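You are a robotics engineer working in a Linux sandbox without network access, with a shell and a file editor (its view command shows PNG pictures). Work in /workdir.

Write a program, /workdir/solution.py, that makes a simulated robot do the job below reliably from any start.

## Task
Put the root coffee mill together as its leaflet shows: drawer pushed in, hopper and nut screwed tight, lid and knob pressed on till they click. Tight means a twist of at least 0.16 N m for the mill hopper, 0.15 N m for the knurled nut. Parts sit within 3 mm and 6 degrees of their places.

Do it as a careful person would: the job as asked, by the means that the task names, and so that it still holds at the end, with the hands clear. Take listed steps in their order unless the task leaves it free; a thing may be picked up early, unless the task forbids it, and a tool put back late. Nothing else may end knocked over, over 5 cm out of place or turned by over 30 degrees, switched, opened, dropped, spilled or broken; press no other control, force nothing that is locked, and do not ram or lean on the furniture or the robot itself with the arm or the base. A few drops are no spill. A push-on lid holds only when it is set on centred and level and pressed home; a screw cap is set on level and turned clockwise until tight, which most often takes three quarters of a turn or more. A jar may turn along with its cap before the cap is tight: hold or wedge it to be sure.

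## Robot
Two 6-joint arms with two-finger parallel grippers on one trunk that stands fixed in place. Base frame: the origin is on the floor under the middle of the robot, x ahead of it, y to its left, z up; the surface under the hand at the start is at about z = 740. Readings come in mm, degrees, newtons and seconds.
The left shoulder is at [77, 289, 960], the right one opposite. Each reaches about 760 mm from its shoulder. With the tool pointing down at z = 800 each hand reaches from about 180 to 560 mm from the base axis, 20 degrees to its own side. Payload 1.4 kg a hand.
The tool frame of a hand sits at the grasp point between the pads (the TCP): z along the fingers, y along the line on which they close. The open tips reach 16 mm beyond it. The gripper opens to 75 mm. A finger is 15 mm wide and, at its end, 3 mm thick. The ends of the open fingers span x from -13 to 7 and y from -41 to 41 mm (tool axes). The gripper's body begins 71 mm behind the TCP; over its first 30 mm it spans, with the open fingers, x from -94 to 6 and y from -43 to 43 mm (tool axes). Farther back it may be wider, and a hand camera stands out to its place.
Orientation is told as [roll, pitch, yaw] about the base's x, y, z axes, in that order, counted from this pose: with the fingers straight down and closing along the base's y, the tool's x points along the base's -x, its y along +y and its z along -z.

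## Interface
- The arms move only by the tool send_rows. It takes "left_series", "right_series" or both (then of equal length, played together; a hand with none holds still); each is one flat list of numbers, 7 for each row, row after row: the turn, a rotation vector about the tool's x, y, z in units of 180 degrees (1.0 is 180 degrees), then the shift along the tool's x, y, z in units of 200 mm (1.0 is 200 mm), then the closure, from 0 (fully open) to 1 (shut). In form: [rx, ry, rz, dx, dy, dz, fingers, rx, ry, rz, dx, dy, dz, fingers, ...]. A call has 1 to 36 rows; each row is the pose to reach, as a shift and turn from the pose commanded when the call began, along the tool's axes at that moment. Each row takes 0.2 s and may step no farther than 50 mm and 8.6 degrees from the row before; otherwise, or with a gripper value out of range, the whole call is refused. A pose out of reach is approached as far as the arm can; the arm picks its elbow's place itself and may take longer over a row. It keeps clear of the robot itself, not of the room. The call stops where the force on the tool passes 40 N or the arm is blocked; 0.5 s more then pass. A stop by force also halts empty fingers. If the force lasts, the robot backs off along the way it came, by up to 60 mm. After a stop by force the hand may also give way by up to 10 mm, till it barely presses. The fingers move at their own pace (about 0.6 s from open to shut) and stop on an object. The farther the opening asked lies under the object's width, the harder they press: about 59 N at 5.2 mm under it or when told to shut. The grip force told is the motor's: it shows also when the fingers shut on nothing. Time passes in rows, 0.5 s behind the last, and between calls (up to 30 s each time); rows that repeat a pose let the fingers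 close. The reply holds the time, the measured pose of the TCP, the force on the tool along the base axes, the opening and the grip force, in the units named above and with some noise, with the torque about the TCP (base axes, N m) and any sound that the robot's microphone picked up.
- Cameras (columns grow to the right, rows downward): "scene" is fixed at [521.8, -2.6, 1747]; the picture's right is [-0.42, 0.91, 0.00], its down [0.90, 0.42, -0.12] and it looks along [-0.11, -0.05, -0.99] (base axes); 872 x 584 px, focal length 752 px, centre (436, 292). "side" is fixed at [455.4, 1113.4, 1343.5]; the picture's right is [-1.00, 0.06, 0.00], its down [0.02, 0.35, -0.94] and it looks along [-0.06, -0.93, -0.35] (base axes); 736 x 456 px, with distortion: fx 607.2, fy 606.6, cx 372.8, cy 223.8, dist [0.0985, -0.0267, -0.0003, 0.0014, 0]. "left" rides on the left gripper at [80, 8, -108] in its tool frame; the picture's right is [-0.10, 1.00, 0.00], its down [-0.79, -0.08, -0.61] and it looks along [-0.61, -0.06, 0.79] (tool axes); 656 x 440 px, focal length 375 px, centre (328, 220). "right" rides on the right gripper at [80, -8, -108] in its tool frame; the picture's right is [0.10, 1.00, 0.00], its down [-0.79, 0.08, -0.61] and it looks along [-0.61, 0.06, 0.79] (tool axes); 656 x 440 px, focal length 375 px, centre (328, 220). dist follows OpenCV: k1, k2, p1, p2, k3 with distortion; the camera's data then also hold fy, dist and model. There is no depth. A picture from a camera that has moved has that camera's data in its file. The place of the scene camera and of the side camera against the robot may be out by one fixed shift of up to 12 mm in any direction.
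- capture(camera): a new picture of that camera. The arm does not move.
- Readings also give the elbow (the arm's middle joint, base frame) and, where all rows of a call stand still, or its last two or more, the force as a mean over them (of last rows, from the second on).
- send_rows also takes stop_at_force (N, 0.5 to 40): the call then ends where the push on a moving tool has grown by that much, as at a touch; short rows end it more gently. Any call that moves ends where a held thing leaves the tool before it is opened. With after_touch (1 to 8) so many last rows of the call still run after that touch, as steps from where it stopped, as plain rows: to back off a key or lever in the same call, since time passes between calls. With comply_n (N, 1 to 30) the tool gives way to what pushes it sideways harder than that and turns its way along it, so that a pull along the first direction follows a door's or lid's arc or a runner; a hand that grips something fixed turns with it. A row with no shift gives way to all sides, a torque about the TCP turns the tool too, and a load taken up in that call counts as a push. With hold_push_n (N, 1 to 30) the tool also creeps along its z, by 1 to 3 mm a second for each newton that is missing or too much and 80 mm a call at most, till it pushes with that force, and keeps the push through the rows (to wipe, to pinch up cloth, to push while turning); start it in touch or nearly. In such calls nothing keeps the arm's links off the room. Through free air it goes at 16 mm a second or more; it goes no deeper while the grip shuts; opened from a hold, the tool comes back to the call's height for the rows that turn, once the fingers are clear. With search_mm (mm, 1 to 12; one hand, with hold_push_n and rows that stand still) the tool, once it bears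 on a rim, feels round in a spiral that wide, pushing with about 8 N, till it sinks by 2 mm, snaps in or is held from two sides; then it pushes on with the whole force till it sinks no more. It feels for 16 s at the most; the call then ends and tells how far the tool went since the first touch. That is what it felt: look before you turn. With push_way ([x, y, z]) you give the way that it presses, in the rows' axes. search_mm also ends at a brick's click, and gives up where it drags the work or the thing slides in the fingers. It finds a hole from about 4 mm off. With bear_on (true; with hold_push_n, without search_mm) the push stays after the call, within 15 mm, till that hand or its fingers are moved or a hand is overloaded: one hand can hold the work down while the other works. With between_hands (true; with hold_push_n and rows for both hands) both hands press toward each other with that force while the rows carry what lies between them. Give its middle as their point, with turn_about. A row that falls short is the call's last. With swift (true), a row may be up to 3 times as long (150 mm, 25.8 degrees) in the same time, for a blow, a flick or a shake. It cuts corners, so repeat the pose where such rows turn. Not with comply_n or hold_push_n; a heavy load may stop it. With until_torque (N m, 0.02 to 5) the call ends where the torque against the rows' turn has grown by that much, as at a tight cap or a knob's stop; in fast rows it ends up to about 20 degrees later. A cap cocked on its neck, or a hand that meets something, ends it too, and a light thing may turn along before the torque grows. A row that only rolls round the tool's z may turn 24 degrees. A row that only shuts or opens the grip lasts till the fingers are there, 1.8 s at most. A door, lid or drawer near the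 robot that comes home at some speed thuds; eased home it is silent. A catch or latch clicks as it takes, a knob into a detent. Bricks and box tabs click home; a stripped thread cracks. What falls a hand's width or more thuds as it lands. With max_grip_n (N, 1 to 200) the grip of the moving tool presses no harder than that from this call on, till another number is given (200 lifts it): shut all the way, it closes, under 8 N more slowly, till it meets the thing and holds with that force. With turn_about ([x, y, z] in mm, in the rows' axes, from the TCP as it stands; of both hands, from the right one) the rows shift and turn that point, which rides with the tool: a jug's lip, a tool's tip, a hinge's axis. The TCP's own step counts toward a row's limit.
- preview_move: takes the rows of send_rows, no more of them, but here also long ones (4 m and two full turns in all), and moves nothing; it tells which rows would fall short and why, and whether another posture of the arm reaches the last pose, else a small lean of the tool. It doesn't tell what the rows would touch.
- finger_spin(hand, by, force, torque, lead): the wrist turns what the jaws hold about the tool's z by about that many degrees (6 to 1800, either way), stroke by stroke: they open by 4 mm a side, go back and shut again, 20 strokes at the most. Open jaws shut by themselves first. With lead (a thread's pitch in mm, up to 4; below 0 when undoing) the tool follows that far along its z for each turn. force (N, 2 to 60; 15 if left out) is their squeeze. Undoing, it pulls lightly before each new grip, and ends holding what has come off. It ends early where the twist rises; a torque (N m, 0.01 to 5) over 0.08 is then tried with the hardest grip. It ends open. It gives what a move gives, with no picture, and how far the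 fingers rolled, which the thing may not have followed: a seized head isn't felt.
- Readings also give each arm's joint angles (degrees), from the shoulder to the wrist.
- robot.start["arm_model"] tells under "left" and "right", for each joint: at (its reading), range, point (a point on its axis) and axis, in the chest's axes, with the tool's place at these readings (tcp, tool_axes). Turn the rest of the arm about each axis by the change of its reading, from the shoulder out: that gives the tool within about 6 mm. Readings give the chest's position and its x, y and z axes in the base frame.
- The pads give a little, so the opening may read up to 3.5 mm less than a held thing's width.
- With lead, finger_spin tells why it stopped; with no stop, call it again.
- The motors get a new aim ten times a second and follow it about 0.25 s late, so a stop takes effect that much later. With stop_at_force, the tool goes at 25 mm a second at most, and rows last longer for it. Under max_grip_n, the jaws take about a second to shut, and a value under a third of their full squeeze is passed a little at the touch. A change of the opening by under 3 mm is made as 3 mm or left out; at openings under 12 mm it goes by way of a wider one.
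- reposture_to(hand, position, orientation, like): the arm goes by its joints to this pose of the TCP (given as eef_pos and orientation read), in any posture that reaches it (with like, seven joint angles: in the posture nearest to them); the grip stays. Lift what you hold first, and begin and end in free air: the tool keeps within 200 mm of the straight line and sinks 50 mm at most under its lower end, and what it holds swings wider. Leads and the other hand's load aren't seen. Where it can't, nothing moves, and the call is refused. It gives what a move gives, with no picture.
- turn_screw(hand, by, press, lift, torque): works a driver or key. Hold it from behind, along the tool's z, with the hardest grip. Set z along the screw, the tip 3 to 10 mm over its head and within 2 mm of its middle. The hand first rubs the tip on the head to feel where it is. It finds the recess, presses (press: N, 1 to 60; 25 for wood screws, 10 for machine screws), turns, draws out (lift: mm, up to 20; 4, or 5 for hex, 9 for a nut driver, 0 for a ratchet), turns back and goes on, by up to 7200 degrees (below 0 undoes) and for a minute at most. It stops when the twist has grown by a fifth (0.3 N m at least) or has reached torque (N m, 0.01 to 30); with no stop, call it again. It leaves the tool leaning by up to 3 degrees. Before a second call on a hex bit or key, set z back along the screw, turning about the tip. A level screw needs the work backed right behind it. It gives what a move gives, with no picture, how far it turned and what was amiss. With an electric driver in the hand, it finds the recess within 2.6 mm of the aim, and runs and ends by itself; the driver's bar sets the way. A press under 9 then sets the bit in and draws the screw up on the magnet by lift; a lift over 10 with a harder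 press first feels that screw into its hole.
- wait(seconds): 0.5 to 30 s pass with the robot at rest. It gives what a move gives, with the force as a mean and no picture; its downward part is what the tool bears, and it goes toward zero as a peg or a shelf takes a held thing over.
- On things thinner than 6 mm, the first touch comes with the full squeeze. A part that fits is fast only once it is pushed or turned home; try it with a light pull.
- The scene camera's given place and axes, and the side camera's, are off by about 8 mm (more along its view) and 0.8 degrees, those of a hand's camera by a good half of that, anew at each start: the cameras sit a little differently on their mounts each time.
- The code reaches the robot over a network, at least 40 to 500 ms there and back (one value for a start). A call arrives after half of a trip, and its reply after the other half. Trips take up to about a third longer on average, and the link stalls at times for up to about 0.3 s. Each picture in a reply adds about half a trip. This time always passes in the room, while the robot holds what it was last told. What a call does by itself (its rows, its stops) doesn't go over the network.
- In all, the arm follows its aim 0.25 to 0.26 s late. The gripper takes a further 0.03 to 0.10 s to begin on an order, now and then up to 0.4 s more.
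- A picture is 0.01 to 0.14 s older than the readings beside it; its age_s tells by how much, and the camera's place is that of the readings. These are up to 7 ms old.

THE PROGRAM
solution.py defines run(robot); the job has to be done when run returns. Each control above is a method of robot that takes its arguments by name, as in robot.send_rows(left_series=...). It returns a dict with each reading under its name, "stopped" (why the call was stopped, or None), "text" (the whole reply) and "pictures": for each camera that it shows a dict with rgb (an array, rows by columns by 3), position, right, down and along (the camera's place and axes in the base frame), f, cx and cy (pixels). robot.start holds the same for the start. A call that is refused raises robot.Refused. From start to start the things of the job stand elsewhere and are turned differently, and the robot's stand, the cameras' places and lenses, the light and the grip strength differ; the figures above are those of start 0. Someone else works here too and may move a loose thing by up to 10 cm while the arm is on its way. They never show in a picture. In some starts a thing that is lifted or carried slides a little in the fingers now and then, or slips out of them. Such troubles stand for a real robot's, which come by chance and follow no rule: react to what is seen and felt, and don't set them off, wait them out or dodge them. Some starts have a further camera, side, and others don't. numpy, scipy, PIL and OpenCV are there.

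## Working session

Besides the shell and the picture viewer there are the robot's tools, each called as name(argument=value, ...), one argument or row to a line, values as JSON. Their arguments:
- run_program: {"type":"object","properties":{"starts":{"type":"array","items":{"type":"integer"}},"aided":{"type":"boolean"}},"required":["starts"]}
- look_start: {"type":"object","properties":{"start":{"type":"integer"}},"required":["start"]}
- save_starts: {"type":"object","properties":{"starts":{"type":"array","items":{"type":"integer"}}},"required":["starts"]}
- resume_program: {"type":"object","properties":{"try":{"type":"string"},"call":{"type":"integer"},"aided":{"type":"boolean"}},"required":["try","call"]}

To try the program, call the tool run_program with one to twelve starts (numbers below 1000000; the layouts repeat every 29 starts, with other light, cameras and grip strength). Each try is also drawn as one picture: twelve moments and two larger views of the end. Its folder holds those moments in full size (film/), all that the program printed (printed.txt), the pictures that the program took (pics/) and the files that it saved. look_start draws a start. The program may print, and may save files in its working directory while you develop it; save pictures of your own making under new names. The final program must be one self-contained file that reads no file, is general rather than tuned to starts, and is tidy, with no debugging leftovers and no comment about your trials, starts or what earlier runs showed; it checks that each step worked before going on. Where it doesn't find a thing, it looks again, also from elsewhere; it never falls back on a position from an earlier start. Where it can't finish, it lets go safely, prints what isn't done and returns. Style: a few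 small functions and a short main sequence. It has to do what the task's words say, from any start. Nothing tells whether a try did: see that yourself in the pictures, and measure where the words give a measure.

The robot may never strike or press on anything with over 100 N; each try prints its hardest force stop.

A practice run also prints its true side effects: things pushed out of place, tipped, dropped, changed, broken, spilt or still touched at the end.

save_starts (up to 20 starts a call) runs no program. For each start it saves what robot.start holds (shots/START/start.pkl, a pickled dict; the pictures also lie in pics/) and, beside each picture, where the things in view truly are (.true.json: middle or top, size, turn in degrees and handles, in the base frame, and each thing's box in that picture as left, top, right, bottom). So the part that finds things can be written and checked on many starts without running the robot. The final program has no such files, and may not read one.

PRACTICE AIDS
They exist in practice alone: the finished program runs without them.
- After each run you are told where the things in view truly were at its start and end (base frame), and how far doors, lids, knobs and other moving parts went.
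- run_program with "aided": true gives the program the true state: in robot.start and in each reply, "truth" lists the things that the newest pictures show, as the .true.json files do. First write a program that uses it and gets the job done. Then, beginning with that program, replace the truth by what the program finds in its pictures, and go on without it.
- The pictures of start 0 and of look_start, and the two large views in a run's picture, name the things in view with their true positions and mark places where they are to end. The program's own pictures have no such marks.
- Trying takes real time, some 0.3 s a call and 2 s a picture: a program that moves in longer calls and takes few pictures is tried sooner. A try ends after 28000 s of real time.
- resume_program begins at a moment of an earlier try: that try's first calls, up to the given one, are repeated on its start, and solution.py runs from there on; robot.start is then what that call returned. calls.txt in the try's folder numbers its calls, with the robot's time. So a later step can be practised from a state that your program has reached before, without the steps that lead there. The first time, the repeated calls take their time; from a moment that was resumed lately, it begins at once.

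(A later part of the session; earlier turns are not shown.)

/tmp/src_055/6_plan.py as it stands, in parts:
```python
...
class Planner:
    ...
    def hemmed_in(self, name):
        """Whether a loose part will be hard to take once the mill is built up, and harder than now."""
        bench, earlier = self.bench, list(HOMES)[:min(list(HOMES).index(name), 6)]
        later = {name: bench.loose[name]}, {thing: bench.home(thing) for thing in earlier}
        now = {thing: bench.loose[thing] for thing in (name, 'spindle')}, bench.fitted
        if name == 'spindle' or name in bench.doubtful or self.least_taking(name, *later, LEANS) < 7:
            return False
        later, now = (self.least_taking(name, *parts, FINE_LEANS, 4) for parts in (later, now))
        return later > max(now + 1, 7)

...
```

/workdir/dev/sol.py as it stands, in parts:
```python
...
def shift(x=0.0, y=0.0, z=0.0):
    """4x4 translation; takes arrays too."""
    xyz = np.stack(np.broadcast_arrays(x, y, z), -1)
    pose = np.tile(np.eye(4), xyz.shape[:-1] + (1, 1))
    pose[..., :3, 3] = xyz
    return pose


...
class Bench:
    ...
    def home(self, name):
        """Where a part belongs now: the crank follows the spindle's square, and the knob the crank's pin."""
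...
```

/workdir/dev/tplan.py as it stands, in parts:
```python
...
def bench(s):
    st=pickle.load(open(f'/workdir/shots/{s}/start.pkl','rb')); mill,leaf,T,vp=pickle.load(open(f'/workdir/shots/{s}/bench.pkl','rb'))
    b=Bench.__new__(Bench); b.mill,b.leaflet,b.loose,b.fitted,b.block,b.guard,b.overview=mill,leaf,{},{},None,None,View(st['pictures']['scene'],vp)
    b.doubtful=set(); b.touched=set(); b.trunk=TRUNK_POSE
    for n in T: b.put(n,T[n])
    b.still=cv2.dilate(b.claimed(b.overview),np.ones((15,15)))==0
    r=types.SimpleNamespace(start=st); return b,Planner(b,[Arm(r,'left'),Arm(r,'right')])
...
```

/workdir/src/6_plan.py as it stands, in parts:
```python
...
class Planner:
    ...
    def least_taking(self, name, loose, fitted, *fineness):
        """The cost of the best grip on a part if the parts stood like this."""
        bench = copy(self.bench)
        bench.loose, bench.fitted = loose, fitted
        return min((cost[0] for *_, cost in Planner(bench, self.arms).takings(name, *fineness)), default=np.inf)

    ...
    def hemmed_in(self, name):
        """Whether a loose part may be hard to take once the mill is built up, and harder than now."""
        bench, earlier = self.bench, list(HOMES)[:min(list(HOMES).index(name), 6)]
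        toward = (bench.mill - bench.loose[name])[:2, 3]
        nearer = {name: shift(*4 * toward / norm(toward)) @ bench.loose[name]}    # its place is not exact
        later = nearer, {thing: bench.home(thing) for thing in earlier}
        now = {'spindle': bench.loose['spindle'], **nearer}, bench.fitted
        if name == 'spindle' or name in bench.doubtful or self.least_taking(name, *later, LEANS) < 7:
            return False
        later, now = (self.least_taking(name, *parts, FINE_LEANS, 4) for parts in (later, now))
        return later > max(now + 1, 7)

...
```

```bash
cd /workdir; cat src/8_job.py
```

```text
# ---------------------------------------------------------------- the steps of the job

# Heights over the table at which a part can catch on its way down, and last the one at which it rests.
LEDGES = {'spindle': (80, 64.2), 'burr': (88, 82), 'hopper': (86.5,), 'lid': (167.7, 163, 154.9, 148.8, 126.5),
          'spacer': (167.7, 159.6, 153.5, 142.7), 'crank': (167.7, 159.6, 152.8), 'nut': (167,), 'knob': (178.5, 164.5)}
# Where to try next when it has caught: along and across the line of sight, and turned.
SEEKING = [(0, 0, 0), (0, 0, 0), (1, 0, 5), (-1, 0, -5), (0, 1, 0), (0, -1, 0), (2, 0, 10), (-2, 0, -10),
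           (1, 1, 5), (-1, -1, -5), (1, -1, 0), (-1, 1, 0)]
SPINDLE_TOP = [Round('steel', (80, 89.3), (6, 6), 't')] + SHAPES['spindle'][3:]
SNUG, TIGHT = 0.2, 0.26    # N m beyond the wrist's own friction
SQUEEZE = {'hopper': 20, 'nut': 200}


def at_height(pose, height):
    return shift(z=TABLE + height - pose[2, 3]) @ pose


def fetch(hands, name):
    """Takes a part and brings it before its seat, having set aside what is in the way."""
    for _ in range(12):
        hands.clear_doubts(name)
        carry = hands.planner.next_carry(name)
        hands.use(carry.arm)
        if not (hands.inspect(carry.name) and hands.descend(carry)):
            continue
        if not carry.hold.opening:
            hands.drag(carry)
            continue
        hands.take(carry)
        if carry.fits:
            return hands.carry_to(shift_by(hands.planner.seats(name)[1]) @ carry.goal)
        hands.put_down(carry.goal)
    raise Trouble(f'the way for the {name} could not be cleared')


def sink(hands, aim, ledges):
    """Lowers the held part past ledge after ledge, leaning on it where it catches. Gives its height in the end."""
    for ledge in ledges:
        passed = ledge + 4 if ledge == ledges[-1] else ledge - 2.5
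        height = (hands.arm.pose @ hands.in_hand)[2, 3] - TABLE
        if height > passed or ledge == ledges[-1]:
            hands.arm.move(at_height(aim, ledge - 5), hands.in_hand, speed=2.5, free=False)
            height = hands.locate()[2, 3]
        if height > passed:
            hands.arm.lean(-6 * UP, hands.in_hand)
            height = hands.locate()[2, 3]
        if height > passed:
            break
    return height


def lower(hands, name):
    """Lets the held part down onto its seat; where it catches, lifts it and tries a little aside."""
    arm, ledges, beyond = hands.arm, np.array(LEDGES[name]), 0.0

    def goal():
        return upright(*hands.bench.home(name)[:3, 3], yaw_of(hands.carry.goal))

    if name == 'knob':
        hands.see_fitted('crank')
    height = hands.locate()[2, 3]
    for level in (OVER_SPINDLE - 3, ledges[0] + 12):
        if height > level + 2 and level > ledges[0] + 10:
            hands.line_up(at_height(goal(), level), (2.5, 5, 2))
    for along, across, turn in SEEKING:
        ledges = ledges[min((ledges > height + 2.5).sum(), len(ledges) - 1):]
        outside = ledges[0] == LEDGES[name][0]
        sight = goal()[:3, 3] - (arm.pose @ arm.mount)[:3, 3]
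        step, turn = (1.7, 0) if outside else (0.9, turn * (name == 'crank'))
        aside = apply(spin('z', bearing(sight)), [(step * along - beyond, step * across, 0)])[0]
        aim = shift_by(aside) @ goal() @ spin('z', turn)
        hands.line_up(at_height(aim, ledges[0] + 7), (0.9, 4, 1.2), free=outside)
        height = sink(hands, aim, ledges)
        if height < min(ledges[-1] + 4, ledges[-2:].mean() if len(ledges) > 1 else np.inf):
            return
        if abs(height - LEDGES[name][0]) < 2.5:
            beyond = np.clip(0.7 * (height - ledges[0]) * norm(sight[:2]) / max(-sight[2], 50), -1.5, 1.5)
        arm.move(at_height(aim, ARRIVAL[name] if name == 'knob' else height + 7), hands.in_hand, speed=4)
        if name == 'knob':
            hands.see_fitted('crank')
            height = ARRIVAL[name]
    raise Trouble(f'the {name} does not go on')


def leave(hands, name):
    """Lets a part go on the mill and lifts the hand off it."""
    if hands.held:
        pose = hands.bench.fitted[name] = hands.release()
        if name != 'drawer':
            pose[:2, 3] = hands.bench.home(name)[:2, 3]
    hands.arm.lift(35)


def check(hands, name):
    """Looks whether a part is home, from up to three places. A click counts unless the pictures gainsay it."""
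    bench, home, seen = hands.bench, hands.bench.home(name), False
    target = home[:3, 3] + corners_of(SHAPES[name])[:, 2].max() * UP + (name == 'drawer') * 33 * home[:3, 0]
    for side in (None, 0, 40):
        if hands.see_fitted(name, None if side is None else hands.look_at(target, 160, [name], side)):
            seen, pose = True, bench.fitted[name]
            miss = abs(pose[2, 3] - home[2, 3]) - 1.5 if name in hands.clicked else norm(pose[:3, 3] - home[:3, 3])
            if miss < (2 if side is None else 2.5) and tilt_of(pose) < (12 if name == 'crank' else 5):
                if name != 'crank':
                    bench.fitted[name] = upright(*home[:3, 3], yaw_of(home if name == 'drawer' else pose))
                return
    if not seen and name in hands.clicked:
        return
    if not seen and hands.seek(name):
        del bench.fitted[name]
    hands.clicked.discard(name)
    raise Trouble(f'the {name} is not home')


def reach(hands, name, tool, hold):
    """Brings the open hand around a part on the mill; tool is the TCP pose from its base, in the room's axes."""
    arm, fitted = hands.arm, hands.bench.fitted
    arm.set_gap(hold.opening)
    hands.travel(shift_by(fitted[name][:3, 3] + 25 * UP) @ tool)
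    hands.see_fitted(name)
    arm.move(shift_by(fitted[name][:3, 3]) @ tool)
    hands.see_fitted(name)
    arm.settle(shift_by(fitted[name][:3, 3]) @ tool, (2, 2.5, 2))


def bring(hands, name):
    """Has a part in hand on its seat: fetches it, or takes hold again where an earlier go left it."""
    bench = hands.bench
    if name in bench.fitted:
        carry = hands.planner.regrip(name)
        hands.use(carry.arm)
        reach(hands, name, spin('z', yaw_of(carry.goal)) @ carry.tool, carry.hold)
        hands.hold(carry, upright(*bench.fitted[name][:3, 3], yaw_of(carry.goal)))
        del bench.fitted[name]
    else:
        fetch(hands, name)
    lower(hands, name)


def set_on(hands, name):
    bring(hands, name)
    leave(hands, name)
    check(hands, name)


def read_square(hands, name):
    """Finds how the spindle's square is turned, from three sides."""
    pose, scores = hands.bench.fitted[name], 0
    hands.use(hands.planner.nearest_arm(pose[:3, 3]))
    options = pose @ yaws(90, 5)
    for side in (-45, 0, 45):
        view = hands.look_at(pose[:3, 3] + 93 * UP, 130, [name], side)
        fits = [fit(view, SPINDLE_TOP, option, spread(0.7, 0.7, 0.7, 0.05, 0.05, 1)) for option in options]
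        scores += np.array([(found.support - 0.2) * found.count for found in fits])
    hands.bench.fitted[name] = options[np.argmax(2 * scores + np.roll(scores, 1) + np.roll(scores, -1))]


def set_crank(hands, name):
    if name not in hands.bench.fitted:
        read_square(hands, 'spindle')
    set_on(hands, name)


def press(hands, name):
    """Presses the held part down and eases off, harder each time; gives up where it yields without a click."""
    arm, clicks = hands.arm, hands.arm.clicks
    arm.relax()
    rest, place, newton, eased = arm.command, arm.pose @ hands.in_hand, arm.preload(-UP, hands.in_hand), 0
    for force in (4, 8, 14, 20, 25, 30, 35, 40, 45):
        forces, eased = np.interp(range(1, 29), (0, 17, 19, 28), (eased, force, force, min(force, 8))), min(force, 8)
        if arm.play(rest + np.outer(forces, newton)):
            return
        if arm.clicks > clicks or norm(difference(arm.pose @ hands.in_hand, place)[:3]) > 11:
            break
    arm.play(np.linspace(arm.command, rest, 5)[1:])


def press_on(hands, name):
    """Sets a part on and presses it till it clicks."""
    if name not in hands.clicked:
        clicks = hands.arm.clicks
        bring(hands, name)
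        if hands.arm.clicks == clicks:
            press(hands, name)
        if hands.arm.clicks == clicks:
            raise Trouble(f'the {name} does not click')
        hands.clicked.add(name)
        leave(hands, name)
    if name == 'knob':
        hands.see_crank()
    check(hands, name)


def enter(hands, goal):
    """Brings the drawer's back end into the mill; where it strikes the front, slides it to and fro there."""
    mill = hands.bench.mill
    goal = inv(mill) @ goal
    for up in (0.5, 0.5, 2.5, -1.5):
        hands.line_up(mill @ shift(52, 0, up) @ goal, (1.2, 1.5, 0.8))
        for across in (0, 3.5, -3.5, 7, -7):
            hands.arm.move(mill @ shift(36, across, up) @ goal, hands.in_hand, speed=3, free=False)
            if (hands.locate() - goal)[0, 3] < 41:
                return
    raise Trouble('the drawer does not go in')


def push_home(hands, name):
    """Pushes the drawer with the fingertips; where it jams, lets go and pushes again."""
    bench, home, out = hands.bench, hands.bench.home(name), hands.bench.mill[:3, 0]
    (arm, tool), left = hands.planner.drawer_push(), (bench.fitted[name] - home)[:3, 3] @ out
    hands.use(arm)
    arm.set_gap(30)
    hands.travel(shift_by((left + 16) * out) @ tool)
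    for _ in range(4):
        hands.see_mill(arm.look(), unsure=[name])
        arm.settle(shift_by((left + 12) * out) @ tool, (3, 3, 3))
        arm.move(shift_by(-2 * out) @ tool, speed=4, free=False)
        rest = arm.command
        arm.play(np.linspace(rest, rest + arm.preload(-7 * out, FINGERTIP), 7)[1:])
        miss = ((arm.pose - tool) @ FINGERTIP)[:3, 3]
        left = max(miss @ out, 0) + max(miss[2] - 5, 0)
        arm.play(np.linspace(arm.command, rest, 5)[1:])
        arm.move(shift_by((left + 22) * out) @ tool)
        bench.fitted[name] = shift_by(left * out) @ home
        if left < 3:
            return


def slide_in(hands, name):
    """Slides the drawer in as far as the grip allows, then pushes it home."""
    front = apply(hands.bench.mill, [(52, 0, 35)])[0]
    if name in hands.bench.fitted:
        hands.see_fitted(name, hands.look_at(front, 170, [name]))
    else:
        fetch(hands, name)
        enter(hands, hands.carry.goal)
        hands.arm.move(shift(z=-1.5) @ hands.carry.goal, hands.in_hand, speed=5, free=False)
        hands.locate()
        leave(hands, name)
    push_home(hands, name)
    hands.travel(hands.planner.viewpoint(hands.arm, front, 170, [name]))
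    check(hands, name)


def turning(hands, angle, step):
    """Commands that turn the hand about the spindle, bearing lightly down."""
    arm = hands.arm
    turns = hands.bench.about_axis(np.linspace(0, angle, int(abs(angle) / step) + 2)[1:])
    path = arm.joints_for(turns @ arm.pose)
    return path + sag(path) + arm.preload(-4 * UP)


def twist(hands, angle):
    """Turns what the fingers hold; tells whether its resistance ended the stroke."""
    aims = turning(hands, angle, 5)
    return bool(hands.arm.play([*aims, aims[-1] - hands.arm.preload(-4 * UP)], until_torque=SNUG))


def pull_tight(hands, angle, friction):
    """Turns on in small steps; tells whether the twist got high enough, three times in a row or once by far."""
    arm, twists, tight = hands.arm, [0, 0], False
    for aim in turning(hands, angle, 3):
        stopped = arm.play([aim])
        twists.append(arm.twist - friction)
        tight = max(np.mean(twists[-3:]), twists[-1] - 0.08) > TIGHT
        if stopped or tight:
            break
    arm.relax()
    return tight


def tighten(hands, name, stroke):
    """Screws a cap down stroke by stroke, and pulls it tight once it resists."""
    arm, hold, bench, home = stroke.arm, HOLDS[name][0], hands.bench, hands.bench.home(name)
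    snug, frictions = False, [0.12]
    hands.use(arm)
    reach(hands, name, spin('z', yaw_of(home)) @ stroke.tool, hold)
    for _ in range(int(4500 / stroke.angle)):
        hands.grip(name, hold, SQUEEZE[name])
        above = bench.fitted[name][2, 3] - home[2, 3]
        tight = snug and pull_tight(hands, -stroke.angle, np.median(frictions))
        snug = not snug and twist(hands, -stroke.angle) and above < 2.5
        if above > 2.5 and not arm.cut_short:
            frictions.append(arm.twist)
        arm.set_gap(hold.opening)
        if tight and above < 1.8:
            return leave(hands, name)
        if bench.guard:
            bench.guard.settle(stroke.stop, (5, 4, 4))
        grip = shift(z=max(above - 1.5, -0.5)) @ home @ stroke.tool
        arm.move(grip, speed=30)
        if not hands.see_fitted(name):
            raise Trouble(f'the {name} is not seen')
        arm.settle(grip, (2.5, 2.3, 3))
    raise Trouble(f'the {name} does not screw down')


def start_thread(hands, name):
    """Sets a cap on and gives it its first part of a turn."""
    if name not in hands.bench.fitted:
        bring(hands, name)
        twist(hands, -FIRST_STROKE)
        leave(hands, name)


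def screw_hopper(hands, name):
    start_thread(hands, name)
    tighten(hands, name, hands.planner.stroke(name))
    check(hands, name)


def screw_nut(hands, name):
    """The spindle turns along with the nut, so the other hand stops the crank meanwhile."""
    start_thread(hands, name)
    hands.see_crank()
    stroke = hands.planner.crank_stop()
    guard, stop = stroke.arm.other, stroke.stop
    hands.use(guard)
    guard.set_gap(0)
    hands.travel(shift(z=30) @ stop)
    hands.see_mill(guard.look(), unsure=[name])
    guard.move(stop)
    hands.see_mill(guard.look(), unsure=[name])
    guard.settle(stop, (3, 3, 3))
    hands.bench.guard = guard
    tighten(hands, name, stroke)
    check(hands, name)
    hands.withdraw()


def turn_crank(hands, direction):
    """Turns the crank by the tight nut to a direction, counted from the leaflet's."""
    hold = HOLDS['nut'][0]
    for _ in range(10):
        angle = wrap(direction - hands.see_crank())
        if abs(angle) < 3:
            return
        stroke = hands.planner.stroke('nut')
        angle = np.clip(angle, -stroke.angle, stroke.angle)
        hands.use(stroke.arm)
        reach(hands, 'nut', spin('z', yaw_of(hands.bench.mill) - (stroke.angle + angle) / 2) @ stroke.tool, hold)
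        hands.grip('nut', hold, SQUEEZE['nut'])
        twist(hands, angle)
        hands.arm.set_gap(hold.opening)
        leave(hands, 'nut')
    raise Trouble('the crank does not turn to its place')


def press_knob(hands, name):
    if name not in hands.bench.fitted:
        hands.clear_doubts(name)
        turn_crank(hands, hands.planner.handy_crank_direction())
    press_on(hands, name)


def aim_crank(hands, name):
    turn_crank(hands, 0)


STEPS = [(slide_in, 'drawer'), (set_on, 'spindle'), (set_on, 'burr'), (screw_hopper, 'hopper'), (press_on, 'lid'),
         (set_on, 'spacer'), (set_crank, 'crank'), (screw_nut, 'nut'), (press_knob, 'knob'), (aim_crank, 'crank')]


def attempt(hands, step, name):
    """Does a step; after a trouble, or a fit or plan with no result, it recovers and tries again. True if done."""
    troubles = Counter()
    while sum(troubles.values()) < 14 and max(troubles.values(), default=0) < 5:
        try:
            if troubles:
                hands.recover()
            step(hands, name)
            return True
        except (Trouble, hands.robot.Refused, ValueError, LookupError) as trouble:
            print(f'Trouble with the {name}: {trouble}')
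            troubles[str(trouble)] += 1
            hands.arm.mishaps.append(hands.arm.pose)
    return False


def let_go(hands, _):
    hands.recover()


def run(robot):
    try:
        hands = Hands(robot)
    except (Trouble, robot.Refused) as trouble:
        print('Nothing is done:', trouble)
        return
    left = list(STEPS)
    while left and attempt(hands, *left[0]):
        del left[0]
    if left:
        attempt(hands, let_go, 'hands')
    print('Not done: ' + ', '.join(dict.fromkeys(name for _, name in left)) if left else 'The mill is put together.')
```

```bash
cd /workdir; cp /tmp/src_055/6_plan.py src/6_plan.py; cat > /tmp/ed.py <<'E'
import sys; sys.path.insert(0,'/tmp'); from e import sub
sub('/workdir/src/6_plan.py','return later > max(now + 1, 7)','return later > max(now + 0.2, 6)')
E
python3 /tmp/ed.py; dev/build.sh dev/log.py; cat > /tmp/t208c.py <<'E'
import sys,time; sys.path.insert(0,'/workdir/dev'); import ck, numpy as np, glob, os
rnd=np.random.default_rng(1)
for run in sys.argv[1:]:
    G,h=ck.get(run,1); b=h.bench; P=h.planner; out=run; name='nut'
    HOMES=G['HOMES']; shift=G['shift']; earlier=list(HOMES)[:6]
    for k in range(10):
        near={name:shift(*rnd.normal(0,2.5,2))@b.loose[name]}
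        later=near,{t:b.home(t) for t in earlier}; now={'spindle':b.loose['spindle'],**near},b.fitted
        c=P.least_taking(name,*later,G['LEANS'])
        l,n=(P.least_taking(name,*p,G['FINE_LEANS'],4) for p in (later,now))
        out+=f' | {c:.0f} {l:.1f}/{n:.1f}{"" if c>=7 and l>max(n+.2,6) else " NO"}'
    print(out,flush=True)
E
(OMP_NUM_THREADS=1 timeout 550 python3 /tmp/t208c.py 045_start63 046_start34 > /tmp/o1 2>&1 &) ; OMP_NUM_THREADS=1 timeout 550 python3 /tmp/t208c.py 055_start208 051_start179 > /tmp/o2 2>&1; sleep 3; cat /tmp/o1 /tmp/o2
```

```text
045_start63 | 32 6.6/6.4 | 33 15.6/7.1 | 32 6.9/6.5 | 15 10.3/6.6 | 32 7.1/6.7 | 32 7.2/6.6 | 13 12.9/6.8 | 31 9.7/6.5 | 32 13.1/6.8 | 13 12.6/6.8
046_start34 | 31 6.9/6.5 | 32 9.6/6.7 | 10 10.3/7.3 | 31 7.1/6.6 | 31 7.2/6.6 | 33 9.7/6.9 | 43 9.6/6.2 | 31 7.7/6.4 | 31 16.9/6.9 | 31 7.1/6.5
055_start208 | 31 7.5/6.3 | 32 7.8/6.9 | 32 9.4/6.4 | 31 6.8/6.2 | 31 7.4/6.5 | 31 7.2/6.4 | 31 7.1/6.6 | 31 6.8/6.2 | 31 7.0/6.5 | 31 7.5/6.6
051_start179 | 32 19.1/17.6 | 30 11.3/11.3 NO | 70 48.3/13.3 | 32 20.3/20.3 NO | 33 16.7/12.4 | 33 10.5/10.5 NO | 45 11.2/11.2 NO | 34 10.7/10.7 NO | 32 20.7/13.7 | 32 14.1/13.3
```

```bash
cd /workdir; cat > /tmp/ed.py <<'E'
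import sys; sys.path.insert(0,'/tmp'); from e import sub
sub('/workdir/src/6_plan.py','''        """Whether a loose part will be hard to take once the mill is built up, and harder than now."""''',
'''        """Whether a loose part is hard to take and may get harder as the mill is built up."""''')
sub('/workdir/src/6_plan.py','''        return later > max(now + 0.2, 6)''','''        beside = norm((bench.loose[name] - bench.mill)[:2, 3]) < 130
        return later > max(now + (-0.2 if beside else 1), 6)''')
E
python3 /tmp/ed.py; dev/build.sh dev/log.py; for r in 055_start203 055_start206; do grep -n -B6 -A3 "TROUBLE" runs/$r/dbg.txt | cut -c1-200; echo; done
```

```text
243-[123]   fit burr s=0.38 n=257 d=[-0.4 -1.6  1.6  0.1 -0.3 -0. ]
244-[124]   follow r 2 miss [ 8.4  0.9 10.6] 
245-[125]   fit mill s=0.54 n=194 d=[-1.  -1.3 -0.6 -0.1  0.2  0. ]
246-[125]   fit burr s=0.40 n=254 d=[ 0.4 -0.4  1.   0.1 -0.2 -0. ]
247-[126]   follow r 1 miss [10.5  2.  10.7] 
248-[127]   follow r 1 miss [11.1  2.   9.4] 
249:[127] TROUBLE the right hand is held up
250-[127] t=437 recover
251-[129]   follow r 6 miss [-11.8  -2.  -18.2] 
252-[129] t=443 survey

374-[194]   follow r 5 miss [ 8.5 -1.4 14.4] 
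375-[195]   fit mill s=0.38 n=394 d=[-0.5  0.3 -0.6 -0.1  0.1  0. ]
376-[195]   fit hopper s=0.09 n=368 d=[1.8 0.8 4.6 0.3 1.  0. ]
377-[195]    SEEN hopper None
378-[196]   follow r 1 miss [ 8.  -0.9 13.8] 
379-[197]   follow r 1 miss [ 7.6 -1.1 12.9] 
380:[197] TROUBLE the right hand is held up
381-[197] t=656 recover
382-[199]   follow r 6 miss [-13.9   0.6 -26.1] 
383-[199] t=662 survey
```

```bash
cd /workdir; cat src/4_arm.py
```

```text
# ---------------------------------------------------------------- the arms

ROW_LIMIT = np.array([45.0, 8.0])
STIFFNESS = np.array([80, 80, 80, 10, 10, 10.0])    # N m per radian
# How far the arm may be from its readings: six joint offsets and the shift of its base.
ERROR_SPREAD = np.array([2, 2, 2, 2, 2, 2, 15, 15, 3.0])


def jacobian(function, x):
    """How a pose follows the entries of x, in base axes."""
    return difference(function(x + 1e-3 * np.eye(len(x))), function(x)).T / 1e-3


def step_sizes(poses):
    """Length and turn of each step of a path."""
    steps = to_vector(inv(poses[:-1]) @ poses[1:])
    return np.c_[norm(steps[:, :3], axis=1), norm(steps[:, 3:], axis=1)]


def sag(q):
    """How far the command has to lie beyond the joints to hold them at these angles."""
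    upper_arm, hand = np.sin(np.radians([q[..., 1], q[..., 1:4].sum(-1)]))[..., None]
    return upper_arm * (0, -0.66, 0, 0, 0, 0) + hand * (0, 0, 0, -0.5, 0, 0) + (0, 0.15, -0.25, 0.15, 0, 0)


def resample(path, marks, places):
    return np.stack([np.interp(places, marks, joint) for joint in path.T], -1)


class Arm:
    """An arm with its readings, the estimate of its errors, and moves that make up for its friction."""

    def __init__(self, robot, side):
        self.robot, self.side = robot, side
        self.errors, self.doubt = np.zeros(len(ERROR_SPREAD)), np.diag(ERROR_SPREAD ** 2)
        self.closure, self.mount, self.clicks = 0.0, MOUNT[side], 0
        self.read(robot.start)
        self.seen_at = self.command = self.q
        self.command_doubt, self.cut_short, self.mishaps = 0.1, None, []
        self.other, self.caution = None, np.zeros(6)

    def read(self, reply):
        side = self.side
        sign = 1 if side == 'right' else -1
        q = np.delete(reply[side + '_joint angles'], 2) * (sign, 1, 1, 1, -sign, sign) + (0, 0, 0, 0, 90 * sign, 0)
        follow = jacobian(lambda angles: forward(side, angles), q)[:3]
        missing = reply[side + '_eef_pos'] - forward(side, q)[:3, 3]
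        self.q = q + follow.T @ np.linalg.solve(follow @ follow.T + np.eye(3), missing)
        self.gap, self.twist, self.reply = reply[side + '_finger_gap'], reply[side + '_ft_torque'][2], reply
        self.clicks += any(sound in str(reply.get('heard')) for sound in ('snap', 'click'))

    def pose_at(self, q, errors=None):
        """True TCP pose at these joint readings."""
        errors = self.errors if errors is None else errors
        return shift(*errors[..., 6:9].T) @ forward(self.side, q + errors[..., :6])

    def limb_points(self, q):
        q = q + self.errors[:6]
        points = apply(forearm(self.side, q), FOREARM_POINTS), apply(wrist(self.side, q), MOTOR_POINTS)
        return np.concatenate(points, -2) + self.errors[6:9]

    def joints_for(self, poses):
        return inverse(self.side, shift(*-self.errors[6:9]) @ poses) - self.errors[:6]

    @property
    def pose(self):
        return self.pose_at(self.q)

    @property
    def rest(self):
        """The command that keeps the arm where it is."""
        return self.q + sag(self.q)

    @property
    def limits(self):
        """The range of the readings. A joint that truly lies beyond its reading meets its stop earlier."""
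        beyond = 1.7 * self.errors[:6]
        return JOINT_LOW + np.maximum(-beyond, 0) + self.caution, JOINT_HIGH - np.maximum(beyond, 0) - self.caution

    def room_to_limits(self, q):
        low, high = self.limits
        return np.minimum(q - low, high - q).min(-1)

    def play(self, aims, **options):
        """Commands joint angles, one row each unless they lie too far apart. Tells why if the call is cut short."""
        aims = np.vstack([self.command, aims])
        marks = np.r_[0, np.cumsum(np.ceil((step_sizes(forward(self.side, aims)) / ROW_LIMIT).max(1) + 1e-6))]
        poses = forward(self.side, resample(aims, marks, np.arange(marks[-1] + 1)))
        self.command = aims[-1]
        for begin in range(0, len(poses) - 1, 36):
            moves = to_vector(inv(poses[begin]) @ poses[begin + 1:begin + 37])
            rows = np.c_[moves[:, 3:] / 180, moves[:, :3] / 200, np.full(len(moves), self.closure)]
            reply = self.robot.send_rows(**{self.side + '_series': rows.ravel().tolist()}, **options)
            self.read(reply)
            self.other.read(reply)
            if reply['stopped'] or 'out of reach' in reply['text']:
                for arm in (self, self.other) if reply['stopped'] else (self,):
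                    arm.command, arm.command_doubt = arm.rest, 4.0
                self.caution[3:] = min(self.caution[3] + 3 * ('at its end' in reply['text']), 12)
                self.cut_short = reply['stopped'] or 'out of reach'
                return self.cut_short
        return None

    def tremor(self, rows):
        """A fading to and fro of the command, about as wide as the joints' friction, which keeps them from sticking."""
        reach = norm(self.pose[:2, 3] - SHOULDER[self.side][:2])
        fading = np.interp(np.arange(rows), (rows - 13, rows - 2, rows - 1), (1.3, 0.9, 0))
        signs = (-1.0) ** (np.arange(rows)[::-1] + 1 >> 1)
        return np.outer(fading * signs, (0.35, 0.5 + 0.0021 * reach, -0.95, 0.85, 0.75, 0.55))

    def follow(self, path, speed=30.0, free=True):
        """Follows joint angles at so many mm a row. A move that ends free shows where the command truly is."""
        if self.cut_short and not self.play(self.command + self.tremor(10)):
            self.command, self.cut_short = self.rest, None
        path = np.vstack([self.command, path + sag(np.array(path))])
        path = resample(path, np.arange(len(path)), np.linspace(0, len(path) - 1, 4 * len(path) - 3))
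        marks = np.r_[0, np.cumsum((step_sizes(forward(self.side, path)) / (speed, speed / 4.5)).max(1) + 1e-6)]
        count = int(marks[-1]) + 2
        pace = np.r_[np.minimum(np.minimum(np.arange(count), np.arange(count)[::-1]) + 1, 3), np.zeros(12)]
        aims = resample(path, marks, marks[-1] * np.cumsum(pace) / pace.sum())
        rows = len(aims) if speed < 15 else 13
        aims[-rows:] += self.tremor(rows)
        if self.play(aims):
            raise Trouble(f'the {self.side} arm did not arrive: {self.cut_short}')
        self.command_doubt += 0.03 ** 2 + (0.005 * abs(path[-1] - path[0]).max()) ** 2
        if free:
            miss = self.rest - self.command
            self.command_doubt += 0.3 * max(np.mean(miss ** 2) - 0.3 ** 2, 0)
            share = self.command_doubt / (self.command_doubt + 0.3 ** 2)
            self.command, self.command_doubt = self.command + share * miss, (1 - share) * self.command_doubt

    def move(self, goal, point=np.eye(4), speed=8.0, free=True):
        """Moves a frame on the tool straight to a goal."""
        start = self.pose @ point
        way = to_vector(inv(start) @ goal)
        poses = np.array([start @ from_vector(way * share) for share in np.linspace(0.2, 1, 5)])
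        path = self.joints_for(poses @ inv(point))
        if self.room_to_limits(path[-1]) < -3:
            raise Trouble(f'a pose is out of reach of the {self.side} arm')
        self.follow(path, speed, free)

    def trunk_overlap(self, pose):
        """How far a TCP pose lies within the zone before the robot's shelf from which it cannot rise straight."""
        return max(230 - pose[0, 3] + self.errors[6], 0) * (pose[2, 3] < 920 and abs(pose[1, 3]) < 450)

    def raised(self, pose, heights, elbow=38):
        """Joint angles with a pose lifted by these heights: off the trunk, and drawn in where the elbow gets too straight."""
        outward, heights = pose[:2, 3] - SHOULDER[self.side][:2], np.array(heights)[:, None]
        pull = -np.outer(outward / norm(outward), np.arange(0, 300, 2))
        push = np.clip(0.7 * heights, 0, self.trunk_overlap(pose))
        q = self.joints_for(shift(pull[0] + push, pull[1], heights) @ pose)
        elbow = max(min(self.joints_for(pose)[2] - 0.1, elbow), JOINT_LOW[2] + 3)
        return np.clip(q[np.arange(len(q)), (q[..., 2] >= elbow).argmax(1)], *self.limits)

    def lift(self, height, over=None):
        """Rises slowly to a height over a pose, by default the present one."""
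        over = self.pose if over is None else over
        self.follow(self.raised(over, np.linspace((self.pose - over)[2, 3], height, 6)[1:], 0), speed=8)

    def is_at(self, goal, within, point=np.eye(4)):
        """Whether a frame on the tool is at a goal: sideways, in height and in angle."""
        error = difference(goal, self.pose @ point)
        return norm(error[:2]) < within[0] and abs(error[2]) < within[1] and norm(error[3:]) < within[2]

    def settle(self, goal, within):
        """Moves to a goal till the hand is there. One that stays too high rests on something, and must not bear down."""
        too_high = 0
        for count, slack in enumerate((1, 1, 1, 1, 1.6, 1.6)):
            if self.is_at(goal, slack * np.array(within)):
                return
            self.move(goal)
            too_high += max((self.pose - goal)[2, 3], 0)
            if count and not self.is_at(goal, (8, 12 if too_high < 19 else 3.5, 6)):
                self.command_doubt = 4.0
                raise Trouble(f'the {self.side} hand is held up')

    def preload(self, force, point=np.eye(4)):
        """How far the command must lie beyond the joints for a frame on the tool to push with a force."""
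        levers = jacobian(lambda q: self.pose_at(q) @ point, self.q)[:3] * np.degrees(1e-3)
        return np.degrees(force @ levers / STIFFNESS)

    def lean(self, force, point):
        """Pushes with a frame on the tool, trembling so that it does not stick."""
        if self.play(self.rest + self.preload(force, point) + self.tremor(12)):
            raise Trouble(f'the {self.side} arm was stopped: {self.cut_short}')

    def relax(self):
        """Takes the strain out of a hand that is in touch."""
        self.play(np.linspace(self.command, self.rest, 4)[1:])

    def set_gap(self, gap, **options):
        self.closure = float(np.clip(1 - gap / 75, 0, 1))
        self.play([self.command] * 2, **options)

    def reluctance(self, poses):
        """A cost for TCP poses that are like those at which something went wrong."""
        return sum(4 * np.exp(-((poses - pose)[..., :3, :] ** 2).sum(-2) @ (12, 12, 12, 60.0 ** -2))
                   for pose in self.mishaps)

    def look(self):
        """A picture of the hand camera, placed by the present estimate."""
        view = HandView(self.robot.capture(camera=self.side)['pictures'][self.side], self.mount, self.gap)
        view.pose = self.pose @ self.mount
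        return view

    def calibrate_camera(self):
        """Finds how the camera sits on the hand from the outline of the fingers."""
        view = View(self.robot.capture(camera=self.side)['pictures'][self.side], MOUNT[self.side])
        edges = np.vstack([line(a, b) for finger in fingers(self.gap) for a, b in zip(finger[:5], finger[1:6])])
        found = fit(view, edges, np.eye(4), spread(4.5, 3, 5.5, 0.25, 0.25, 0.25))
        self.mount = inv(found.pose) @ MOUNT[self.side]
        return found.support

    def appearance(self, pose):
        """How a thing at this pose seems to move with each of the arm's errors."""
        moved = self.pose @ inv(self.pose_at(self.q, self.errors + 1e-3 * np.eye(len(self.errors)))) @ pose
        return to_vector(inv(pose) @ moved).T / 1e-3

    def doubt_of(self, pose):
        follow = self.appearance(pose)
        return follow @ self.doubt @ follow.T

    def observe(self, view, shape, pose, freedom, others=(), guess=None, least=0.3):
        """Fits a thing that is at this pose but for its freedom, and corrects the errors, the view and that pose.

        Returns None if the picture does not confirm the thing.
        """
        travelled, self.seen_at = min(abs(self.q - self.seen_at).max(), 60), self.q
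        self.doubt[:6, :6] += np.eye(6) * (0.07 ** 2 + (0.01 * travelled) ** 2)
        found = fit(view, shape, pose if guess is None else guess, self.doubt_of(pose) + freedom, others)
        if found.support < least:
            return None
        in_tool, start, offset = inv(self.pose) @ found.pose, self.errors, np.zeros(6)
        noise = inv(found.certainty / 3 + 1e-4 * np.eye(6))
        for _ in range(3):
            follow, now = self.appearance(pose), pose @ from_vector(offset)
            gain = inv(follow @ self.doubt @ follow.T + freedom + noise)
            miss = to_vector(inv(now) @ self.pose @ in_tool) + follow @ (self.errors - start) + offset
            self.errors, offset = start + self.doubt @ follow.T @ gain @ miss, freedom @ gain @ miss
        self.doubt -= self.doubt @ follow.T @ gain @ follow @ self.doubt
        view.pose = self.pose @ self.mount
        return pose @ from_vector(offset)
```

```bash
cd /workdir; sed -n 228,275p runs/055_start203/dbg.txt | cut -c1-200; echo ------; sed -n 352,420p runs/055_start206/dbg.txt | cut -c1-200
```

```text
[116]   fit mill s=0.53 n=413 d=[-0.2  0.9  0.3  0.  -0.1  0.1]
[116]   fit spindle s=0.51 n=295 d=[-0.2 -0.1  1.4  0.3 -0.5 -0.2]
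[116]    SEEN spindle [ 0.   0.  65.2] [ 0.2 -0.4] yaw -120.1
[116] t=400 STEP set_on burr
[116] CARRY burr right pitch 25 25 cost 9.9 tip 7 ('aside', array([ 381.2, -105.3]), 0)
[117]   follow r 25 miss [ 1.   0.2 -0.3] 
[118]   fit mill s=0.52 n=1003 d=[ 0.2 -1.7 -0.  -0.2 -0.  -0.1]
[118]   fit burr s=0.34 n=264 d=[-2.8 -0.9  0.   0.  -0.  -0. ]
[118]   fit burr s=0.34 n=264 d=[-0.6 -1.1  0.   0.  -0.  -0. ]
[118]   fit burr s=0.36 n=264 d=[-0.6 -0.4  0.9  0.1 -0.1  0. ]
[118] t=411 descend
[120]   follow r 17 miss [ 2.  -1.6  2.6] 
[121]   fit mill s=0.56 n=255 d=[-0.1  2.   0.1  0.1 -0.   0.2]
[122]   follow r 6 miss [ 2.7 -0.8  4.2] 
[123]   fit mill s=0.51 n=215 d=[-0.8 -0.4  0.1  0.   0.1  0.3]
[123]   fit burr s=0.38 n=257 d=[-0.4 -1.6  1.6  0.1 -0.3 -0. ]
[124]   follow r 2 miss [ 8.4  0.9 10.6] 
[125]   fit mill s=0.54 n=194 d=[-1.  -1.3 -0.6 -0.1  0.2  0. ]
[125]   fit burr s=0.40 n=254 d=[ 0.4 -0.4  1.   0.1 -0.2 -0. ]
[126]   follow r 1 miss [10.5  2.  10.7] 
[127]   follow r 1 miss [11.1  2.   9.4] 
[127] TROUBLE the right hand is held up
[127] t=437 recover
[129]   follow r 6 miss [-11.8  -2.  -18.2] 
[129] t=443 survey
[131]   follow r 92 miss [ 0.8  1.8 14. ] 
[132]    DOUBTFUL set()
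[132] CARRY burr right pitch 13 13 cost 9.9 tip 2 ('aside', array([333.2, -81.3]), 0)
[134]   follow r 86 miss [ 0.1 -0.5  0.7] 
[135]   fit mill s=0.56 n=1238 d=[-0.2 -0.9 -2.1 -0.   0.2 -0.2]
[135]   fit burr s=0.32 n=264 d=[ 1.1  1.   0.1  0.  -0.  -0. ]
[135]   fit burr s=0.32 n=264 d=[-0.7 -1.1  0.   0.  -0.  -0. ]
[135]   fit burr s=0.33 n=264 d=[-0.4 -0.6  1.   0.1 -0.1 -0. ]
[135] t=468 descend
[137]   follow r 95 miss [-1.5  1.5 -3.1] 
[138]   fit mill s=0.47 n=179 d=[ 0.4 -0.   0.7 -0.3 -0.4 -0.1]
[139]   follow r 2 miss [ 0.6 -0.4  3.2] 
[140]   fit mill s=0.45 n=165 d=[ 0.1 -0.2 -0.3 -0.  -0.1 -0.1]
[140]   fit burr s=0.38 n=108 d=[ 0.6  1.2  0.3  0.  -0.1  0. ]
[141]   follow r 2 miss [-1.5  0.7 -1.7] 
[142]   fit mill s=0.50 n=81 d=[-0.4  0.6  0.8  0.1 -0.   0.1]
[143]   follow r 0 miss [ 3.1 -0.6  5. ] 
[144]   follow r 0 miss [ 1.1 -0.   1.5] 
[145]   follow r 0 miss [1.  0.2 1.4] 
[145] t=498 take
[147]   follow r 3 miss [-2.9 -0.9 -5.2] 
[147] t=503 put_down
[149]   follow r 71 miss [ 0.1  0.  -0.6] 
------
[181]   fit hopper s=0.59 n=184 d=[ 0.3  0.6  0.3  0.4 -0.3  0. ]
[181]    AT [-1.9 -1.8 97.8] [-0. -0.] yaw -90.3 gap 57.4 lag [-0.  -0.1  0.1  0.1  0.1 -0. ]
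[182]   follow r 0 miss [ 0.  -0.9 -0.8] 
[183]   fit mill s=0.46 n=363 d=[ 0.4 -0.7  0.4 -0.1 -0.  -0.1]
[183]   fit hopper s=0.57 n=184 d=[ 0.2  0.5  0.3  0.5 -0.3 -0. ]
[183]    AT [ 0.1  0.6 97.3] [0.2 0.1] yaw -89.9 gap 57.4 lag [ 0.1 -0.1  0.1 -0.2 -0.1  0.1]
[184]   fit mill s=0.45 n=362 d=[-0.1 -0.1 -0.  -0.   0.  -0. ]
[184]   fit hopper s=0.55 n=184 d=[ 0.1  0.5  0.3  0.5 -0.3 -0. ]
[184]    AT [ 0.2  0.6 97.4] [0.2 0.1] yaw -89.9 gap 57.4 lag [ 0.1 -0.1  0.1 -0.2 -0.1  0.1]
[185]   follow r 3 miss [3.4 0.1 6.9] contact
[186]   fit mill s=0.50 n=315 d=[-1.4  1.6 -0.3  0.   0.   0.2]
[186]   fit hopper s=0.57 n=183 d=[ 0.3  0.7  0.3  0.5 -0.2  0. ]
[186]    AT [-4.2 -3.6 88.9] [-0.4 -1.1] yaw -90.1 gap 57.4 lag [ 0.1  0.5  0.3  0.3 -0.4 -0. ]
[187]    TWIST False T [ 1.  6. 10.] F [-3.8, -3.1, -0.5] lag [ 0.4  1.  -1.3  0.3 -1.5  1. ] gap 57.4
[187] t=627 leave hopper
[190]   follow r 7 miss [ 2.2 -0.4  3.6] 
[190] t=634 tighten right 23 120 4.7
[190] t=634 reach hopper
[192]   follow r 70 miss [2.  0.9 3.2] 
[193]   fit mill s=0.54 n=321 d=[ 0.9 -2.2 -1.5 -0.2  0.1 -0.5]
[193]   fit hopper s=0.14 n=371 d=[ 2.2 -2.1 -1.3 -0.   1.6 -0.1]
[193]    SEEN hopper None
[194]   follow r 5 miss [ 8.5 -1.4 14.4] 
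[195]   fit mill s=0.38 n=394 d=[-0.5  0.3 -0.6 -0.1  0.1  0. ]
[195]   fit hopper s=0.09 n=368 d=[1.8 0.8 4.6 0.3 1.  0. ]
[195]    SEEN hopper None
[196]   follow r 1 miss [ 8.  -0.9 13.8] 
[197]   follow r 1 miss [ 7.6 -1.1 12.9] 
[197] TROUBLE the right hand is held up
[197] t=656 recover
[199]   follow r 6 miss [-13.9   0.6 -26.1] 
[199] t=662 survey
[201]   follow r 89 miss [1.1 1.  1.2] 
[202]    DOUBTFUL set()
[202] t=672 tighten right 23 120 5.3
[202] t=672 reach hopper
[205]   follow r 89 miss [-1.8 -1.4 -4.2] 
[206]   fit mill s=0.40 n=312 d=[-0.2  0.9  0.9  0.1 -0.   0.3]
[206]   fit hopper s=0.70 n=370 d=[ 0.1 -2.4 -2.5  4.   1.  -0.1]
[206]    SEEN hopper [-0.8  0.7 87. ] [3.6 0. ] yaw -133.6
[207]   follow r 5 miss [2.8 0.8 5.5] 
[208]   fit mill s=0.41 n=350 d=[ 0.   1.1 -0.3  0.1 -0.   0.2]
[208]   fit hopper s=0.69 n=370 d=[-0.1 -1.3 -0.1  0.   0.1 -0.1]
[208]    SEEN hopper [-1.2  1.1 87. ] [3.7 0.1] yaw -133.6
[209]   follow r 0 miss [0.7 0.3 2.5] 
[210]   follow r 0 miss [0.7 0.3 1.5] 
[212]    TWIST False T [-1. 28. 15.] F [-2.2, -2.2, -1.1] lag [ 0.5  0.2 -1.1  1.5 -1.   1.1] gap 56.8
[214]   follow r 121 miss [-0.9 -0.6  0.8] 
[215]   fit mill s=0.41 n=349 d=[ 0.3  0.1  0.2  0.  -0.1  0. ]
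[215]   fit hopper s=0.65 n=370 d=[-0.1  1.7 -2.1 -3.9 -0.5  0.1]
[215]    SEEN hopper [-0.5  0.5 85. ] [-0.1 -0.3] yaw -133.7
[217]    TWIST False T [-1. 19. 10.] F [-7.6, -4.6, 0.2] lag [ 0.3  0.5 -1.1  1.  -0.7  1.2] gap 57.4
[219]   follow r 121 miss [1.3 0.6 0. ] 
[220]   fit mill s=0.41 n=331 d=[ 0.4 -1.2 -0.1 -0.1 -0.1 -0.1]
[220]   fit hopper s=0.66 n=371 d=[-0.1  0.7 -0.7 -0.  -0.   0. ]
[220]    SEEN hopper [-0.3  0.3 84.2] [-0.2 -0.3] yaw -133.7
[222] EVENT {'stopped': 'stopped in row 25 (right hand): the torque grew by the amount asked; the commanded pose is now the measured on'}
[222]    TWIST True T [ 12. -28.  -9.] F [4.7, 1.7, 2.9] lag [0. 0. 0. 0. 0. 0.] gap 57.8
[225]   follow r 113 miss [-0.3 -0.7 -0.7] 
[226]   fit mill s=0.41 n=349 d=[-0.2  0.3 -0.   0.1  0.   0. ]
[226]   fit hopper s=0.67 n=371 d=[-0.   0.4 -0.4  0.  -0.   0. ]
[226]    SEEN hopper [-0.2  0.2 83.8] [-0.2 -0.3] yaw -133.7
[228]    TWIST False T [16.  0. 12.] F [-7.9, -5.3, -0.3] lag [ 0.4  0.3 -0.7  0.5 -1.   0.7] gap 57.8
[230]   follow r 121 miss [-0.2  0.9  0.2] 
[231]   fit mill s=0.43 n=334 d=[-0.1 -1.3 -0.  -0.1 -0.  -0.1]
[231]   fit hopper s=0.66 n=370 d=[-0.   0.2 -0.8  0.1  0.   0. ]
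[231]    SEEN hopper [-0.1  0.1 83. ] [-0.1 -0.3] yaw -133.7
[233] EVENT {'stopped': 'stopped in row 26 (right hand): the torque grew by the amount asked; the commanded pose is now the measured on'}
[233]    TWIST True T [  7. -40. -14.] F [7.1, 3.3, 3.7] lag [0. 0. 0. 0. 0. 0.] gap 56.8
```

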